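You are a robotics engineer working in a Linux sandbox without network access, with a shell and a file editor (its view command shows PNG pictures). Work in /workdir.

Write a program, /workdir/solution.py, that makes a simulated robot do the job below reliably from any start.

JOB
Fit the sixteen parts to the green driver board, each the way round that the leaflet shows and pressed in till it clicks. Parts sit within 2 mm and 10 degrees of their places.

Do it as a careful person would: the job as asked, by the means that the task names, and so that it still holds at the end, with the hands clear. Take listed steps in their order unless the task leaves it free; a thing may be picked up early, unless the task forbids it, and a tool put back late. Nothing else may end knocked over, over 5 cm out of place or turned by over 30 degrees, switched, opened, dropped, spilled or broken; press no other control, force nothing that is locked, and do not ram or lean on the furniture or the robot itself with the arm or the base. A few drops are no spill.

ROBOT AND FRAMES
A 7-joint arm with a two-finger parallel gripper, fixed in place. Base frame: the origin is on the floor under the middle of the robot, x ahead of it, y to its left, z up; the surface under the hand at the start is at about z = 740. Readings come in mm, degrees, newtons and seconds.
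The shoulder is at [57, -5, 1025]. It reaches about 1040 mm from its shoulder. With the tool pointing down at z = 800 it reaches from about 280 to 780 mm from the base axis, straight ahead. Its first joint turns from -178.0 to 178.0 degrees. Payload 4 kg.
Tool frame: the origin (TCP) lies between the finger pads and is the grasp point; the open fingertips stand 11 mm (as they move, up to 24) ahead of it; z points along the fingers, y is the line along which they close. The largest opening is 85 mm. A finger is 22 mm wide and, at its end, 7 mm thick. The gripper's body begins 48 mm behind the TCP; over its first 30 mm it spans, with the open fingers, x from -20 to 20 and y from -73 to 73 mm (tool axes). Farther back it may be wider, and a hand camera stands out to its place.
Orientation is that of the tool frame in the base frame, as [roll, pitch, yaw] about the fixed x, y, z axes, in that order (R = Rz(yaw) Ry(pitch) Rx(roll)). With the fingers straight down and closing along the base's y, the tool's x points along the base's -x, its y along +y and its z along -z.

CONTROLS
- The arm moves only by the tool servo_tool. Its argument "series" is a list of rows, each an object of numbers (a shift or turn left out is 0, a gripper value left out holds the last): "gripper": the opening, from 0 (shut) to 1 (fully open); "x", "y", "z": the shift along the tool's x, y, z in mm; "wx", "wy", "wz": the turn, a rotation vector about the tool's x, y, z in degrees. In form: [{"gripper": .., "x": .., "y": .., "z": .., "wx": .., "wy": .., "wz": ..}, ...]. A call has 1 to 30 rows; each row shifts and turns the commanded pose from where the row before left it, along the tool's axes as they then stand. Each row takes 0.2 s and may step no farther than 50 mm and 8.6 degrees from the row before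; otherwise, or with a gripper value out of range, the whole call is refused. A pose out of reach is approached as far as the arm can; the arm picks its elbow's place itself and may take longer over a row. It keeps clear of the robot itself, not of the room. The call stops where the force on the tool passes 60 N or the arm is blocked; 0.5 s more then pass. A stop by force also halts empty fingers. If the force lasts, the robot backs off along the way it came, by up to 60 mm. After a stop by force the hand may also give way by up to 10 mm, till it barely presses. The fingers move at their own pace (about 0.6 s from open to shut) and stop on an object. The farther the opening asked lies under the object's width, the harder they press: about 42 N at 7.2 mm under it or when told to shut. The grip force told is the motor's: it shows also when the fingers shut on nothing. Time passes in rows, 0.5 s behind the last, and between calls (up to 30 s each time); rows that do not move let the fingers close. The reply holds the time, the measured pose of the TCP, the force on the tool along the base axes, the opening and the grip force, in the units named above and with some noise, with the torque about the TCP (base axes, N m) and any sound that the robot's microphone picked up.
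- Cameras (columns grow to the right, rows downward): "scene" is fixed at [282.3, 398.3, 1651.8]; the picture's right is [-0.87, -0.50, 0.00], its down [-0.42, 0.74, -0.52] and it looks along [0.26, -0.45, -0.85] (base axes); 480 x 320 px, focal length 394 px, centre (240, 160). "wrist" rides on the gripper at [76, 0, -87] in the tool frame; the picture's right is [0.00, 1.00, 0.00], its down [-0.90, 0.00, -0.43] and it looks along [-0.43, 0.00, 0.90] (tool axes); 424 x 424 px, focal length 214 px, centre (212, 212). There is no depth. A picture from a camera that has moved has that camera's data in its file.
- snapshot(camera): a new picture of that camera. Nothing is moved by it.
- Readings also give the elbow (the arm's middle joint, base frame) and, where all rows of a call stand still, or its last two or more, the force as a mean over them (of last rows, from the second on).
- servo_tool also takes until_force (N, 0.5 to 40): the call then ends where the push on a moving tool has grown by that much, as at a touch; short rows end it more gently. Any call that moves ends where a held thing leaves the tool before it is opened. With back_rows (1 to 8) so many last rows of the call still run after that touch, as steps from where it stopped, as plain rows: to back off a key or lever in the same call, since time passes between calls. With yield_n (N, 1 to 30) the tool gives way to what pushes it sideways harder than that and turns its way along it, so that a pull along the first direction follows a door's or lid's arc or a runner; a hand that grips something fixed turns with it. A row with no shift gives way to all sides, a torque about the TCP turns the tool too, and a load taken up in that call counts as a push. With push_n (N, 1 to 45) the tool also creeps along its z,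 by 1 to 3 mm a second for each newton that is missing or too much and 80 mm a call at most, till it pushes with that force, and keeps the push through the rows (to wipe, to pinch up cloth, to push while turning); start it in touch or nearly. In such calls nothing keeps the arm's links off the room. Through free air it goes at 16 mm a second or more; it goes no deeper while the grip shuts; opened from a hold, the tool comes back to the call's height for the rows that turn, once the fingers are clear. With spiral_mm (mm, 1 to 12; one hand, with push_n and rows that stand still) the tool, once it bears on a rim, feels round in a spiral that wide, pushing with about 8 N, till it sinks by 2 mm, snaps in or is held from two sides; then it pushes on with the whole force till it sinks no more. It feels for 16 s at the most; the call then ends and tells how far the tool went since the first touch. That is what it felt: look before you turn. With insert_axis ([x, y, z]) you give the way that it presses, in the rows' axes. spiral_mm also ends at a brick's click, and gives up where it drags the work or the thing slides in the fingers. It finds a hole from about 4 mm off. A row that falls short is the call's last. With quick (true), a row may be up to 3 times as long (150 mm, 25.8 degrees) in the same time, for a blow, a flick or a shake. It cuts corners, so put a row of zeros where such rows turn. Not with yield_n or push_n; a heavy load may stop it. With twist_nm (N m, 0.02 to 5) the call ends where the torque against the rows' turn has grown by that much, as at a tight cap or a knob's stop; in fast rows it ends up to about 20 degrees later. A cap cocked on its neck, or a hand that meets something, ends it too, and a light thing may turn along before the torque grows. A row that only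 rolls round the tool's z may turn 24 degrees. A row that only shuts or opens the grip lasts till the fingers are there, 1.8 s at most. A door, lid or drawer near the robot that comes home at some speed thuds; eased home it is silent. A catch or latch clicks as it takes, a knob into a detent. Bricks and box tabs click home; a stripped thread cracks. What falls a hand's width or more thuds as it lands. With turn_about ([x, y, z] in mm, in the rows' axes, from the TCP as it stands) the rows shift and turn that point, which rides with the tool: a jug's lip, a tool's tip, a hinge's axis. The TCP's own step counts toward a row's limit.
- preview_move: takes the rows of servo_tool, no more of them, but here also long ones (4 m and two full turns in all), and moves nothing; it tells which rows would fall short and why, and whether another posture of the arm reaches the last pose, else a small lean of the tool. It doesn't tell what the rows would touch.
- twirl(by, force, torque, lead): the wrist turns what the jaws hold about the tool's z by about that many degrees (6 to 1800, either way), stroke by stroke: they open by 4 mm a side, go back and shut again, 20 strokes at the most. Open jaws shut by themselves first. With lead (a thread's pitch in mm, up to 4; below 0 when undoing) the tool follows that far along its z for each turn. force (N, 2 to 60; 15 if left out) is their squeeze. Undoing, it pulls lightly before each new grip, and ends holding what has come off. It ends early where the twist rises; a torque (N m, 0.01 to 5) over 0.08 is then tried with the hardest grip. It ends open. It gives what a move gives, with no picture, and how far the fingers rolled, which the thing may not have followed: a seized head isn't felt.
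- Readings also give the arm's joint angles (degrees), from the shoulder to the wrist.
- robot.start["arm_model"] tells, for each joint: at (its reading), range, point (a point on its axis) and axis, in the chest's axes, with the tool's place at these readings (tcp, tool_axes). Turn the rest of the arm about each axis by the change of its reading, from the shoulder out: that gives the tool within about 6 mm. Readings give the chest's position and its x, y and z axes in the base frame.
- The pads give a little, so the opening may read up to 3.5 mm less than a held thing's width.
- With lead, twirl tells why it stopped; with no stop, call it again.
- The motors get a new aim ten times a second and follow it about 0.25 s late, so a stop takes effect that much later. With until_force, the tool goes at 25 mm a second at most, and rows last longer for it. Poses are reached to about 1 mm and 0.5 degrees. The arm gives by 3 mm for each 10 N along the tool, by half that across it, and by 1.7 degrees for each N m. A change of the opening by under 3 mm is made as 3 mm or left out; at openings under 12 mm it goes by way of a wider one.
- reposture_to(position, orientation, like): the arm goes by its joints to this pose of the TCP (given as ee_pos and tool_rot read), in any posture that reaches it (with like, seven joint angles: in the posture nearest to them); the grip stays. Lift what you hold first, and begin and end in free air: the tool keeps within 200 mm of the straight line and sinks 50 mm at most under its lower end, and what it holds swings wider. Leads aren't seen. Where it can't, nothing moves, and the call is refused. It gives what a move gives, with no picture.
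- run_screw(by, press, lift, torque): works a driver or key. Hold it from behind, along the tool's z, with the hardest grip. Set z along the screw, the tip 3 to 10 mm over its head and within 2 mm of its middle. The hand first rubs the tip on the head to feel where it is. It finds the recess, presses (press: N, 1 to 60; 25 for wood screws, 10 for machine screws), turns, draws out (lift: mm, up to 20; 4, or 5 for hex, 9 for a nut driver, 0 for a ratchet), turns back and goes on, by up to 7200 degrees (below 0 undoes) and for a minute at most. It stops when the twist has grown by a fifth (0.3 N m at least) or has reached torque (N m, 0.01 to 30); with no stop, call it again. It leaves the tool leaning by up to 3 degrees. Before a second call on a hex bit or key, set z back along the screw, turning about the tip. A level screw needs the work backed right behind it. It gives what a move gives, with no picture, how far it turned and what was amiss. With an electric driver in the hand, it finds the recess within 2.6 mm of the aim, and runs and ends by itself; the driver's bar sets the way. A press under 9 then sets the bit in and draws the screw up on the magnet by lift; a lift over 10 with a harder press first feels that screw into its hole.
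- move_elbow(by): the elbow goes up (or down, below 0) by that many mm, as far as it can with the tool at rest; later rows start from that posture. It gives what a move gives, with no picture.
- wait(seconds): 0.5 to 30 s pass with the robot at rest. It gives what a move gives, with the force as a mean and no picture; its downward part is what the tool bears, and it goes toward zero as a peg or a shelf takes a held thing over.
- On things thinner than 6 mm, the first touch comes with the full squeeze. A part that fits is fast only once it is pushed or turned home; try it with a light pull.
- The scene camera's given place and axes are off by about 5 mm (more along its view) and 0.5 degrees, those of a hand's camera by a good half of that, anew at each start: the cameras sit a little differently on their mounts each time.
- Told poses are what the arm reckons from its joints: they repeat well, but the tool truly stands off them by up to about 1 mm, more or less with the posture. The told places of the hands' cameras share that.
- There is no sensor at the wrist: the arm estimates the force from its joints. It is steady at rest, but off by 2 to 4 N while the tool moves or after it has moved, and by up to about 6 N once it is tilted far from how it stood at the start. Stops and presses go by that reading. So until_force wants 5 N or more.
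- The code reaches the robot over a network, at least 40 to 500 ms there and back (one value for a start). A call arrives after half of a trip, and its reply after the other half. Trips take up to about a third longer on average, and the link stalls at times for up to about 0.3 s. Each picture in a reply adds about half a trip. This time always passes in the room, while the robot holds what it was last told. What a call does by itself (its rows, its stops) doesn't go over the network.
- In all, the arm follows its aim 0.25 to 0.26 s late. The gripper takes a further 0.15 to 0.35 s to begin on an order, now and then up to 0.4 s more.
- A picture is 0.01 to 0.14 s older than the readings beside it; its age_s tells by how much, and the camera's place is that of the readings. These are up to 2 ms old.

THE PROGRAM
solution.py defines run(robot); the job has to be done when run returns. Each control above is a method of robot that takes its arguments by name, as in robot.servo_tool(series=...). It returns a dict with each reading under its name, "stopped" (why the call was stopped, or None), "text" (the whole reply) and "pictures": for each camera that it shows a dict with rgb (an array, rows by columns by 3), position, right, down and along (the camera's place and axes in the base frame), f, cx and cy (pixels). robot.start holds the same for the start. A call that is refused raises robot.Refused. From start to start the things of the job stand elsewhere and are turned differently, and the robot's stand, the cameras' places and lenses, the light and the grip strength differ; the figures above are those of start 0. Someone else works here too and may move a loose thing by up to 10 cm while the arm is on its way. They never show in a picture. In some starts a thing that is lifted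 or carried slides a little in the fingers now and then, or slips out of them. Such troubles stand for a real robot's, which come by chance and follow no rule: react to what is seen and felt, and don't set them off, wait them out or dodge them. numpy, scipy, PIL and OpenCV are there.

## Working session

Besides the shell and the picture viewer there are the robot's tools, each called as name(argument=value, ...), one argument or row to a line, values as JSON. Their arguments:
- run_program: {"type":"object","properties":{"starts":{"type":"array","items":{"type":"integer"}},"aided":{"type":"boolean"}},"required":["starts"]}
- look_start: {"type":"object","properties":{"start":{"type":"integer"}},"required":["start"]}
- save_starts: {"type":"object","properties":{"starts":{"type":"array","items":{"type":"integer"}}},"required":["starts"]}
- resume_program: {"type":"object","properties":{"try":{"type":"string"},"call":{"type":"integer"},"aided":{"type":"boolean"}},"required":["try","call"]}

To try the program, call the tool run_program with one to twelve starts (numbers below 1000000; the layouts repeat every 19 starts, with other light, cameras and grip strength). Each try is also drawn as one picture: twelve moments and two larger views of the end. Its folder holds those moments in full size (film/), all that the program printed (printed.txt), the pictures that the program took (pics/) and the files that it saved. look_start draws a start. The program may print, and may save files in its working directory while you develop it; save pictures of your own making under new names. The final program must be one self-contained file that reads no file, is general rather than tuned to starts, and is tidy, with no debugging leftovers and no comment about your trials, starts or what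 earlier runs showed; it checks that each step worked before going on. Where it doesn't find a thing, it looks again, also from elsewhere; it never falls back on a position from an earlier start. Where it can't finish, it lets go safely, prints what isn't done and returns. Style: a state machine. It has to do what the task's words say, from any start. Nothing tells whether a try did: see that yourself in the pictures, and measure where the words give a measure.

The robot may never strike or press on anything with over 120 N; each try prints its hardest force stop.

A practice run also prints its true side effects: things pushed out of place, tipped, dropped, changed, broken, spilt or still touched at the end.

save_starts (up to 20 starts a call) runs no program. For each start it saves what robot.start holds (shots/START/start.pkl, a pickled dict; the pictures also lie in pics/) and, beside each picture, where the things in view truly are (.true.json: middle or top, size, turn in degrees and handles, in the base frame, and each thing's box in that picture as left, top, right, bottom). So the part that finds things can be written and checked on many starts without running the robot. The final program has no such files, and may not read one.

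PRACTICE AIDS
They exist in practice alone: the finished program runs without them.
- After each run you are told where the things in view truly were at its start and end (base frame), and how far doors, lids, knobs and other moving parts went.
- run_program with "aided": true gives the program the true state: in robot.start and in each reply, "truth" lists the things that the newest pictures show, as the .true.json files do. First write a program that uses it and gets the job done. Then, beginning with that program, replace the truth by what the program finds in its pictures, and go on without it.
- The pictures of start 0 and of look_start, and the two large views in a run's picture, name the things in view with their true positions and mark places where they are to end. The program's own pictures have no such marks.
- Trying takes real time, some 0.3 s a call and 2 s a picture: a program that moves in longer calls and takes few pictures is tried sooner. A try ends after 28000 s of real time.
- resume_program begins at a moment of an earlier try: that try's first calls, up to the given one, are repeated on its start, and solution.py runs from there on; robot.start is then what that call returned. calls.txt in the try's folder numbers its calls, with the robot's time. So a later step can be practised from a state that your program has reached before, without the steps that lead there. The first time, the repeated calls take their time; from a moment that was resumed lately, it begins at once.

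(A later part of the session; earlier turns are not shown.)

run_program(
  starts=[116,117,118,119,120,121,122,123],
)

```text
start 116: the program ran to its end; ended at 1757 s after 1085 calls; force stops 0; side effects: none; picture: runs/039_start116/film.png
truly, at the start (base frame, mm): driver board middle [504.0, -23.0, 760.0], turned 117.0 degrees; controller module middle [717.0, 103.0, 756.0], turned -38.0 degrees; pulse timer chip middle [676.0, 277.0, 760.0], turned 147.0 degrees; power module middle [679.0, -36.0, 759.0], turned 145.0 degrees; capacitor middle [494.0, -315.0, 749.0], turned -105.0 degrees; motor driver middle [785.0, 104.0, 759.0], turned -51.0 degrees; terminal plug middle [799.0, 209.0, 759.0], turned 130.0 degrees; motor driver middle [782.0, 250.0, 759.0], turned -174.0 degrees; terminal plug middle [582.0, 273.0, 765.0], turned 33.0 degrees; motor driver middle [621.0, 265.0, 765.0], turned -74.0 degrees; terminal plug middle [604.0, 345.0, 746.0], turned 7.0 degrees; motor driver middle [517.0, 206.0, 759.0], turned -123.0 degrees; terminal plug middle [518.0, 248.0, 757.0], turned 28.0 degrees; relay middle [715.0, 50.0, 765.0], turned -103.0 degrees; red fuse middle [568.0, -331.0, 754.0], turned 50.0 degrees; relay middle [730.0, -256.0, 771.0], turned -76.0 degrees
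truly, at the end (base frame, mm): driver board middle [503.0, -24.0, 760.0], turned 117.0 degrees; controller module middle [501.0, -119.0, 772.0], turned 117.0 degrees; pulse timer chip middle [475.0, -67.0, 768.0], turned 117.0 degrees; power module middle [449.0, -16.0, 772.0], turned 116.0 degrees; capacitor middle [423.0, 30.0, 775.0], turned 114.0 degrees; motor driver middle [534.0, -65.0, 778.0], turned 117.0 degrees; terminal plug middle [556.0, -9.0, 781.0], turned 118.0 degrees; motor driver middle [498.0, 7.0, 776.0], turned 116.0 degrees; terminal plug middle [574.0, -45.0, 781.0], turned 117.0 degrees; motor driver middle [516.0, -29.0, 777.0], turned 117.0 degrees; terminal plug middle [538.0, 27.0, 778.0], turned 116.0 degrees; motor driver middle [551.0, -100.0, 779.0], turned 116.0 degrees; terminal plug middle [592.0, -80.0, 782.0], turned 116.0 degrees; relay middle [482.0, 56.0, 781.0], turned -63.0 degrees; red fuse middle [460.0, 28.0, 772.0], turned -63.0 degrees; relay middle [514.0, 71.0, 783.0], turned 117.0 degrees
All sixteen parts are fitted.

start 117: the program ran to its end; ended at 2440 s after 1273 calls; force stops 0; side effects: none; picture: runs/039_start117/film.png
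truly, at the start (base frame, mm): driver board middle [642.0, 37.0, 761.0], turned 178.0 degrees; controller module middle [767.0, 169.0, 756.0], turned -102.0 degrees; pulse timer chip middle [851.0, 312.0, 745.0], turned 81.0 degrees; power module middle [769.0, -152.0, 764.0], turned -71.0 degrees; capacitor middle [623.0, -94.0, 763.0], turned -178.0 degrees; motor driver middle [693.0, 166.0, 759.0], turned 30.0 degrees; terminal plug middle [531.0, 160.0, 759.0], turned 72.0 degrees; terminal plug middle [516.0, 283.0, 759.0], turned 43.0 degrees; motor driver middle [494.0, 325.0, 750.0], turned -169.0 degrees; terminal plug middle [611.0, 355.0, 765.0], turned -173.0 degrees; motor driver middle [572.0, 332.0, 765.0], turned -165.0 degrees; terminal plug middle [574.0, 408.0, 757.0], turned 68.0 degrees; relay middle [721.0, -102.0, 771.0], turned 49.0 degrees; red fuse middle [685.0, -277.0, 751.0], turned -172.0 degrees; relay middle [751.0, -327.0, 746.0], turned -87.0 degrees; yellow fuse middle [807.0, -203.0, 751.0], turned 53.0 degrees
truly, at the end (base frame, mm): driver board middle [643.0, 38.0, 761.0], turned 178.0 degrees; controller module middle [725.0, -9.0, 774.0], turned 178.0 degrees; pulse timer chip middle [668.0, -7.0, 772.0], turned -3.0 degrees; power module middle [610.0, -5.0, 777.0], turned 178.0 degrees; capacitor middle [558.0, -5.0, 782.0], turned -177.0 degrees; motor driver middle [734.0, 45.0, 777.0], turned 178.0 degrees; terminal plug middle [736.0, 90.0, 776.0], turned 178.0 degrees; motor driver middle [614.0, 49.0, 777.0], turned 178.0 degrees; terminal plug middle [695.0, 91.0, 776.0], turned 178.0 degrees; motor driver middle [654.0, 48.0, 777.0], turned 177.0 degrees; terminal plug middle [655.0, 92.0, 776.0], turned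 178.0 degrees; motor driver middle [694.0, 46.0, 777.0], turned 178.0 degrees; terminal plug middle [615.0, 94.0, 776.0], turned 178.0 degrees; relay middle [564.0, 59.0, 783.0], turned -2.0 degrees; red fuse middle [576.0, 26.0, 776.0], turned -2.0 degrees; relay middle [565.0, 95.0, 783.0], turned -2.0 degrees
All sixteen parts are fitted.

start 118: the program ran to its end; ended at 1868 s after 1150 calls; force stops 0; side effects: none; picture: runs/039_start118/film.png
truly, at the start (base frame, mm): driver board middle [539.0, -31.0, 759.0], turned 9.0 degrees; controller module middle [776.0, 132.0, 759.0], turned -130.0 degrees; pulse timer chip middle [781.0, 272.0, 754.0], turned -72.0 degrees; power module middle [785.0, -82.0, 759.0], turned 15.0 degrees; capacitor middle [712.0, -307.0, 763.0], turned -96.0 degrees; motor driver middle [767.0, 11.0, 759.0], turned 7.0 degrees; terminal plug middle [717.0, 227.0, 765.0], turned -134.0 degrees; motor driver middle [556.0, 115.0, 762.0], turned 0.0 degrees; terminal plug middle [480.0, 233.0, 750.0], turned 43.0 degrees; motor driver middle [572.0, 329.0, 750.0], turned -59.0 degrees; terminal plug middle [608.0, 362.0, 750.0], turned -170.0 degrees; motor driver middle [473.0, 157.0, 750.0], turned -74.0 degrees; terminal plug middle [525.0, 274.0, 755.0], turned -96.0 degrees; relay middle [742.0, -161.0, 765.0], turned 37.0 degrees; red fuse middle [602.0, -223.0, 757.0], turned -5.0 degrees; relay middle [528.0, -309.0, 765.0], turned 50.0 degrees
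truly, at the end (base frame, mm): driver board middle [539.0, -30.0, 759.0], turned 9.0 degrees; controller module middle [450.0, 0.0, 771.0], turned 10.0 degrees; pulse timer chip middle [506.0, 9.0, 770.0], turned 9.0 degrees; power module middle [563.0, 18.0, 777.0], turned 9.0 degrees; capacitor middle [614.0, 28.0, 781.0], turned 12.0 degrees; motor driver middle [530.0, -42.0, 776.0], turned 9.0 degrees; terminal plug middle [538.0, -86.0, 775.0], turned 9.0 degrees; motor driver middle [451.0, -54.0, 774.0], turned 9.0 degrees; terminal plug middle [458.0, -99.0, 774.0], turned 9.0 degrees; motor driver middle [570.0, -35.0, 776.0], turned 11.0 degrees; terminal plug middle [577.0, -80.0, 776.0], turned 10.0 degrees; motor driver middle [491.0, -48.0, 775.0], turned 9.0 degrees; terminal plug middle [498.0, -92.0, 774.0], turned 9.0 degrees; relay middle [620.0, -36.0, 783.0], turned 9.0 degrees; red fuse middle [602.0, -6.0, 775.0], turned -173.0 degrees; relay middle [626.0, -71.0, 783.0], turned 9.0 degrees
The plug has left the fingers.
The yellow fuse has left the fingers.
The relay has left the fingers.
All sixteen parts are fitted.

start 119: the program ran to its end; ended at 2063 s after 1220 calls; force stops 0; side effects: none; picture: runs/039_start119/film.png
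truly, at the start (base frame, mm): driver board middle [494.0, -11.0, 758.0], turned -159.0 degrees; controller module middle [666.0, 207.0, 762.0], turned 2.0 degrees; pulse timer chip middle [762.0, 300.0, 760.0], turned -41.0 degrees; power module middle [764.0, -93.0, 759.0], turned 44.0 degrees; capacitor middle [773.0, -214.0, 760.0], turned 81.0 degrees; motor driver middle [650.0, 165.0, 759.0], turned 76.0 degrees; terminal plug middle [589.0, 180.0, 765.0], turned 51.0 degrees; motor driver middle [639.0, 399.0, 747.0], turned -34.0 degrees; terminal plug middle [589.0, 211.0, 765.0], turned 92.0 degrees; motor driver middle [524.0, 197.0, 759.0], turned 143.0 degrees; terminal plug middle [474.0, 190.0, 750.0], turned -67.0 degrees; motor driver middle [566.0, 332.0, 765.0], turned -140.0 degrees; terminal plug middle [530.0, 295.0, 759.0], turned 89.0 degrees; relay middle [694.0, -85.0, 765.0], turned 147.0 degrees; red fuse middle [617.0, -230.0, 757.0], turned -157.0 degrees; relay middle [651.0, -303.0, 771.0], turned -80.0 degrees
truly, at the end (base frame, mm): driver board middle [494.0, -10.0, 758.0], turned -159.0 degrees; controller module middle [587.0, -20.0, 776.0], turned -159.0 degrees; pulse timer chip middle [534.0, -41.0, 771.0], turned -159.0 degrees; power module middle [480.0, -62.0, 773.0], turned -159.0 degrees; capacitor middle [431.0, -83.0, 776.0], turned -163.0 degrees; motor driver middle [536.0, 18.0, 777.0], turned -158.0 degrees; terminal plug middle [520.0, 60.0, 775.0], turned -158.0 degrees; motor driver middle [462.0, -11.0, 773.0], turned -159.0 degrees; terminal plug middle [482.0, 45.0, 773.0], turned -158.0 degrees; motor driver middle [573.0, 32.0, 779.0], turned -158.0 degrees; terminal plug middle [557.0, 74.0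, 777.0], turned -158.0 degrees; motor driver middle [499.0, 3.0, 775.0], turned -158.0 degrees; terminal plug middle [446.0, 31.0, 772.0], turned -158.0 degrees; relay middle [412.0, -22.0, 776.0], turned -158.0 degrees; red fuse middle [437.0, -47.0, 770.0], turned 21.0 degrees; relay middle [399.0, 11.0, 775.0], turned -159.0 degrees
The plug has left the fingers.
All sixteen parts are fitted.

start 120: the program ran to its end; ended at 1887 s after 1170 calls; force stops 0; side effects: none; picture: runs/039_start120/film.png
truly, at the start (base frame, mm): driver board middle [566.0, 58.0, 760.0], turned 20.0 degrees; controller module middle [771.0, 146.0, 756.0], turned 155.0 degrees; pulse timer chip middle [664.0, 400.0, 745.0], turned 131.0 degrees; power module middle [756.0, 33.0, 759.0], turned 34.0 degrees; capacitor middle [617.0, -91.0, 757.0], turned 85.0 degrees; motor driver middle [842.0, 204.0, 747.0], turned -165.0 degrees; terminal plug middle [661.0, 258.0, 765.0], turned 86.0 degrees; motor driver middle [790.0, 250.0, 759.0], turned -79.0 degrees; terminal plug middle [630.0, 277.0, 765.0], turned 154.0 degrees; motor driver middle [510.0, 200.0, 759.0], turned 86.0 degrees; terminal plug middle [579.0, 351.0, 759.0], turned 76.0 degrees; motor driver middle [532.0, 313.0, 762.0], turned 102.0 degrees; terminal plug middle [521.0, 258.0, 759.0], turned -163.0 degrees; relay middle [676.0, -128.0, 765.0], turned -58.0 degrees; red fuse middle [514.0, -146.0, 751.0], turned 26.0 degrees; relay middle [528.0, -226.0, 765.0], turned -124.0 degrees
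truly, at the end (base frame, mm): driver board middle [567.0, 57.0, 760.0], turned 20.0 degrees; controller module middle [474.0, 70.0, 771.0], turned 20.0 degrees; pulse timer chip middle [528.0, 89.0, 770.0], turned 20.0 degrees; power module middle [582.0, 109.0, 776.0], turned 20.0 degrees; capacitor middle [630.0, 129.0, 781.0], turned 23.0 degrees; motor driver middle [598.0, 58.0, 777.0], turned 20.0 degrees; terminal plug middle [501.0, -26.0, 774.0], turned 20.0 degrees; motor driver middle [561.0, 44.0, 776.0], turned 19.0 degrees; terminal plug middle [577.0, 2.0, 776.0], turned 20.0 degrees; motor driver middle [486.0, 16.0, 775.0], turned 20.0 degrees; terminal plug middle [614.0, 15.0, 776.0], turned 20.0 degrees; motor driver middle [523.0, 30.0, 775.0], turned 20.0 degrees; terminal plug middle [539.0, -12.0, 775.0], turned 21.0 degrees; relay middle [648.0, 67.0, 783.0], turned -160.0 degrees; red fuse middle [624.0, 93.0, 776.0], turned -160.0 degrees; relay middle [660.0, 33.0, 783.0], turned -160.0 degrees
All sixteen parts are fitted.

start 121: the program ran to its end; ended at 2274 s after 1187 calls; force stops 0; side effects: none; picture: runs/039_start121/film.png
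truly, at the start (base frame, mm): driver board middle [590.0, 88.0, 761.0], turned 24.0 degrees; controller module middle [663.0, 280.0, 762.0], turned -65.0 degrees; pulse timer chip middle [658.0, 430.0, 750.0], turned -86.0 degrees; power module middle [743.0, -79.0, 759.0], turned 3.0 degrees; capacitor middle [730.0, -275.0, 757.0], turned 180.0 degrees; motor driver middle [782.0, 207.0, 759.0], turned -126.0 degrees; terminal plug middle [783.0, 338.0, 755.0], turned 95.0 degrees; motor driver middle [715.0, 398.0, 763.0], turned -172.0 degrees; terminal plug middle [570.0, 329.0, 765.0], turned -122.0 degrees; motor driver middle [487.0, 364.0, 747.0], turned -120.0 degrees; terminal plug middle [473.0, 300.0, 750.0], turned -107.0 degrees; motor driver middle [620.0, 408.0, 759.0], turned -53.0 degrees; terminal plug middle [524.0, 379.0, 759.0], turned -173.0 degrees; relay middle [761.0, 1.0, 765.0], turned -69.0 degrees; red fuse middle [521.0, -126.0, 751.0], turned -90.0 degrees; relay middle [646.0, -230.0, 771.0], turned 7.0 degrees
truly, at the end (base frame, mm): driver board middle [592.0, 89.0, 761.0], turned 24.0 degrees; controller module middle [498.0, 96.0, 774.0], turned 24.0 degrees; pulse timer chip middle [550.0, 119.0, 773.0], turned 24.0 degrees; power module middle [604.0, 142.0, 777.0], turned 23.0 degrees; capacitor middle [650.0, 165.0, 782.0], turned 18.0 degrees; motor driver middle [513.0, 43.0, 777.0], turned 24.0 degrees; terminal plug middle [641.0, 51.0, 776.0], turned 24.0 degrees; motor driver middle [623.0, 92.0, 777.0], turned 24.0 degrees; terminal plug middle [532.0, 3.0, 776.0], turned 24.0 degrees; motor driver middle [550.0, 60.0, 777.0], turned 24.0 degrees; terminal plug middle [568.0, 19.0, 776.0], turned 24.0 degrees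; motor driver middle [587.0, 76.0, 777.0], turned 24.0 degrees; terminal plug middle [605.0, 35.0, 776.0], turned 24.0 degrees; relay middle [673.0, 105.0, 783.0], turned 23.0 degrees; red fuse middle [646.0, 128.0, 776.0], turned -156.0 degrees; relay middle [687.0, 71.0, 783.0], turned -156.0 degrees
The capacitor has left the fingers.
All sixteen parts are fitted.

start 122: the program ran to its end; ended at 1987 s after 1229 calls; force stops 0; side effects: none; picture: runs/039_start122/film.png
truly, at the start (base frame, mm): driver board middle [597.0, -60.0, 760.0], turned 180.0 degrees; controller module middle [757.0, 51.0, 756.0], turned -165.0 degrees; pulse timer chip middle [640.0, 63.0, 754.0], turned 172.0 degrees; power module middle [767.0, -61.0, 759.0], turned -139.0 degrees; capacitor middle [480.0, -268.0, 748.0], turned 176.0 degrees; motor driver middle [831.0, 92.0, 747.0], turned 179.0 degrees; terminal plug middle [565.0, 163.0, 759.0], turned 143.0 degrees; motor driver middle [797.0, 308.0, 759.0], turned -72.0 degrees; terminal plug middle [604.0, 286.0, 765.0], turned 79.0 degrees; motor driver middle [590.0, 198.0, 765.0], turned -68.0 degrees; terminal plug middle [571.0, 301.0, 765.0], turned 146.0 degrees; motor driver middle [531.0, 287.0, 759.0], turned -106.0 degrees; terminal plug middle [577.0, 359.0, 759.0], turned -7.0 degrees; relay middle [756.0, -162.0, 771.0], turned -1.0 degrees; red fuse middle [568.0, -174.0, 751.0], turned -115.0 degrees; relay middle [629.0, -354.0, 746.0], turned 11.0 degrees
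truly, at the end (base frame, mm): driver board middle [598.0, -62.0, 760.0], turned 180.0 degrees; controller module middle [681.0, -106.0, 774.0], turned 180.0 degrees; pulse timer chip middle [624.0, -106.0, 772.0], turned -179.0 degrees; power module middle [566.0, -106.0, 776.0], turned 180.0 degrees; capacitor middle [513.0, -107.0, 780.0], turned 176.0 degrees; motor driver middle [647.0, -52.0, 777.0], turned 179.0 degrees; terminal plug middle [688.0, -7.0, 776.0], turned 180.0 degrees; motor driver middle [568.0, -51.0, 776.0], turned -180.0 degrees; terminal plug middle [648.0, -7.0, 776.0], turned 180.0 degrees; motor driver middle [688.0, -52.0, 777.0], turned 180.0 degrees; terminal plug middle [607.0, -7.0, 776.0], turned 180.0 degrees; motor driver middle [608.0, -52.0, 776.0], turned -180.0 degrees; terminal plug middle [568.0, -7.0, 775.0], turned 179.0 degrees; relay middle [517.0, -43.0, 781.0], turned 0.0 degrees; red fuse middle [532.0, -75.0, 774.0], turned 0.0 degrees; relay middle [517.0, -7.0, 781.0], turned 1.0 degrees
The plug has left the fingers.
The plug has left the fingers.
All sixteen parts are fitted.

start 123: the program ran to its end; ended at 2523 s after 1673 calls; force stops 0; side effects: none; picture: runs/039_start123/film.png
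truly, at the start (base frame, mm): driver board middle [620.0, 142.0, 761.0], turned -14.0 degrees; controller module middle [729.0, 317.0, 759.0], turned 177.0 degrees; pulse timer chip middle [789.0, 414.0, 754.0], turned 124.0 degrees; power module middle [774.0, -38.0, 763.0], turned -9.0 degrees; capacitor middle [520.0, -62.0, 757.0], turned -153.0 degrees; motor driver middle [788.0, 311.0, 759.0], turned 158.0 degrees; terminal plug middle [637.0, 302.0, 757.0], turned 108.0 degrees; motor driver middle [799.0, 545.0, 747.0], turned 61.0 degrees; terminal plug middle [560.0, 504.0, 757.0], turned -85.0 degrees; motor driver middle [516.0, 462.0, 759.0], turned -44.0 degrees; terminal plug middle [617.0, 403.0, 765.0], turned 37.0 degrees; motor driver middle [620.0, 443.0, 765.0], turned 97.0 degrees; terminal plug middle [482.0, 348.0, 750.0], turned 172.0 degrees; relay middle [790.0, 64.0, 765.0], turned -175.0 degrees; red fuse middle [583.0, -9.0, 757.0], turned -57.0 degrees; relay middle [574.0, -215.0, 746.0], turned -122.0 degrees
truly, at the end (base frame, mm): driver board middle [619.0, 141.0, 761.0], turned -14.0 degrees; controller module middle [549.0, 205.0, 774.0], turned -14.0 degrees; pulse timer chip middle [605.0, 190.0, 772.0], turned -14.0 degrees; power module middle [662.0, 176.0, 777.0], turned -14.0 degrees; capacitor middle [712.0, 165.0, 782.0], turned -13.0 degrees; motor driver middle [530.0, 154.0, 777.0], turned -14.0 degrees; terminal plug middle [519.0, 110.0, 776.0], turned -14.0 degrees; motor driver middle [607.0, 134.0, 777.0], turned -14.0 degrees; terminal plug middle [635.0, 81.0, 776.0], turned -14.0 degrees; motor driver middle [646.0, 124.0, 777.0], turned -14.0 degrees; terminal plug middle [596.0, 90.0, 776.0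], turned -14.0 degrees; motor driver middle [568.0, 144.0, 777.0], turned -14.0 degrees; terminal plug middle [557.0, 100.0, 776.0], turned -14.0 degrees; relay middle [692.0, 104.0, 783.0], turned 166.0 degrees; red fuse middle [687.0, 138.0, 777.0], turned 164.0 degrees; relay middle [683.0, 69.0, 783.0], turned -14.0 degrees
All sixteen parts are fitted.
```

```bash
cd /workdir; ls runs/039_start117 | head; ls runs/039_start117/pics | wc -l; cat dev/u10.py; cat dev/u2.py; cat dev/off.py; cat dev/w1.py
```

```text
calls.txt
film
film.png
pics
printed.txt
solution.py
742
import glob,json,sys,numpy as np
d='runs/'+sys.argv[1];a,b=float(sys.argv[2]),float(sys.argv[3])
fs=sorted(glob.glob(d+'/pics/*_wrist.json'),key=lambda f:int(f.split('/')[-1].split('_')[0]))[1:]
C=[l.split() for l in open(d+'/calls.txt')];out=[];k=0;moves=0
for i,c in enumerate(C):
    if c[3]=='snapshot':
        f=fs[k];k+=1
        if a<=float(c[1])<=b and not(i+1<len(C) and C[i+1][3]=='snapshot'):
            j=json.load(open(f));p=np.array(j['position']);R=np.c_[j['right'],j['down'],j['along']]
            T=R@np.array([[0,1,0],[-.9026,0,-.4305],[-.4305,0,.9026]]);t=p-T@(76,0,-87)
            out.append('%s[%d moves] p%d@%ds(%d,%d,%d)'%('\n' if moves>6 else '',moves,int(f.split('/')[-1].split('_')[0]),float(c[1]),*t))
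        if not(i+1<len(C) and C[i+1][3]=='snapshot'): moves=0
    elif c[3]!='preview_move': moves+=1
print(' '.join(out).replace('[1 moves] ',''))
import sys;exec(open('dev/lib.py').read())
d='runs/'+sys.argv[1];ims=[]
for n in sys.argv[2:]:
    im=cv2.imread(f'{d}/pics/{int(n):03d}_wrist.png')[...,::-1]
    ims.append(text((255*(im/255.)**.7).astype('u1'),n))
sheet(ims,4,'u2',380)
exec(open('dev/lib.py').read())
class Off:
    "an untraced run: job rebuilt from its first views"
    def __init__(s,run):
        s.d='/workdir/runs/'+run;ns=sorted(int(f.split('/')[-1].split('_')[0]) for f in glob.glob(s.d+'/pics/*_wrist.json'))[1:]
        P={n:np.array(json.load(open(f'{s.d}/pics/{n:03d}_wrist.json'))['position']) for n in ns[:80]}
        last=[n for n,m in zip(ns[:79],ns[1:80]) if not(m==n+1 and np.linalg.norm(P[n]-P[m])<4)]
        class R: start={'tool_rot':[180,0,180],'ee_pos':[400,350,800],'finger_gap':85}
        s.job=job=Job(R);s.mount=Pose();s.ns=ns
        views=[s.V(n) for n in last[:12]];near=[s.V(n) for n in last[12:17]]
        c=s.d+'/off.pkl'
        if os.path.exists(c): board,mount,tray,leaflet=[Pose(*p) for p in pickle.load(open(c,'rb'))]
        else:
            board,tray=spot_board(views),find_tray(views);leaflet=find_leaflet(views,tray)
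            board=fit_board(near,board,(None,),{})[0]
            board,mount,mis=fit_board(near+views,board,BOARD_STEPS,{},calibrate=True);tray=find_tray(views)
            pickle.dump([pk(p) for p in (board,mount,tray,leaflet)],open(c,'wb'))
        for v in views+near: v.remount(mount)
        s.mount=job.arm.mount=mount;job.board=board;job.ground=Ground(views,tray,leaflet);s.views=views+near
    def V(s,n,gap=84.6):
        j=json.load(open(f'{s.d}/pics/{n:03d}_wrist.json'));j['rgb']=cv2.imread(f'{s.d}/pics/{n:03d}_wrist.png')[...,::-1].copy();v=View(j,gap,s.mount);v.n=n;return v
exec(open('dev/off.py').read())
o=Off('037_start112');job=o.job
pose=Pose(turn(90*Z),(464,276,740));A=skin('chip')[2].mean()
ims=[]
for ns in ([182,185],[182,185,188],[188,191,195],[207,202],[274],[334],[397],[464]):
    vs=[o.V(n) for n in ns];p=Sighting('chip',pose,None,.17,job.evidences(vs),None)
    f=job.study(p,vs);print(ns,'true support %.2f out %.2f'%(p.support/A,p.stands_out()),'|',f[0].middle,f[0].pose.R[2],f[0].pose.R[:,0],'mis %.2f sup %.2f out %.2f lead %.2f'%(f[0].misfit,f[0].support/A,f[0].stands_out(),lead(f)),f[0].is_real())
    e=job.evidences(vs[:1])[0];uv=vs[0].project(p.middle)[0].astype(int);c=np.s_[max(uv[1]-60,0):max(uv[1]-60,0)+120,uv[0]-60:uv[0]+60]
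    ims+=[vs[0].rgb[c],oddsim(e,'black')[c],oddsim(e,'metal')[c]]
sheet([cv2.resize(i,(240,240),interpolation=0) for i in ims],6,'w1')
print(np.bincount(skin('chip')[1].ravel())/skin('chip')[1].size,MATERIALS,COLOURS)
```

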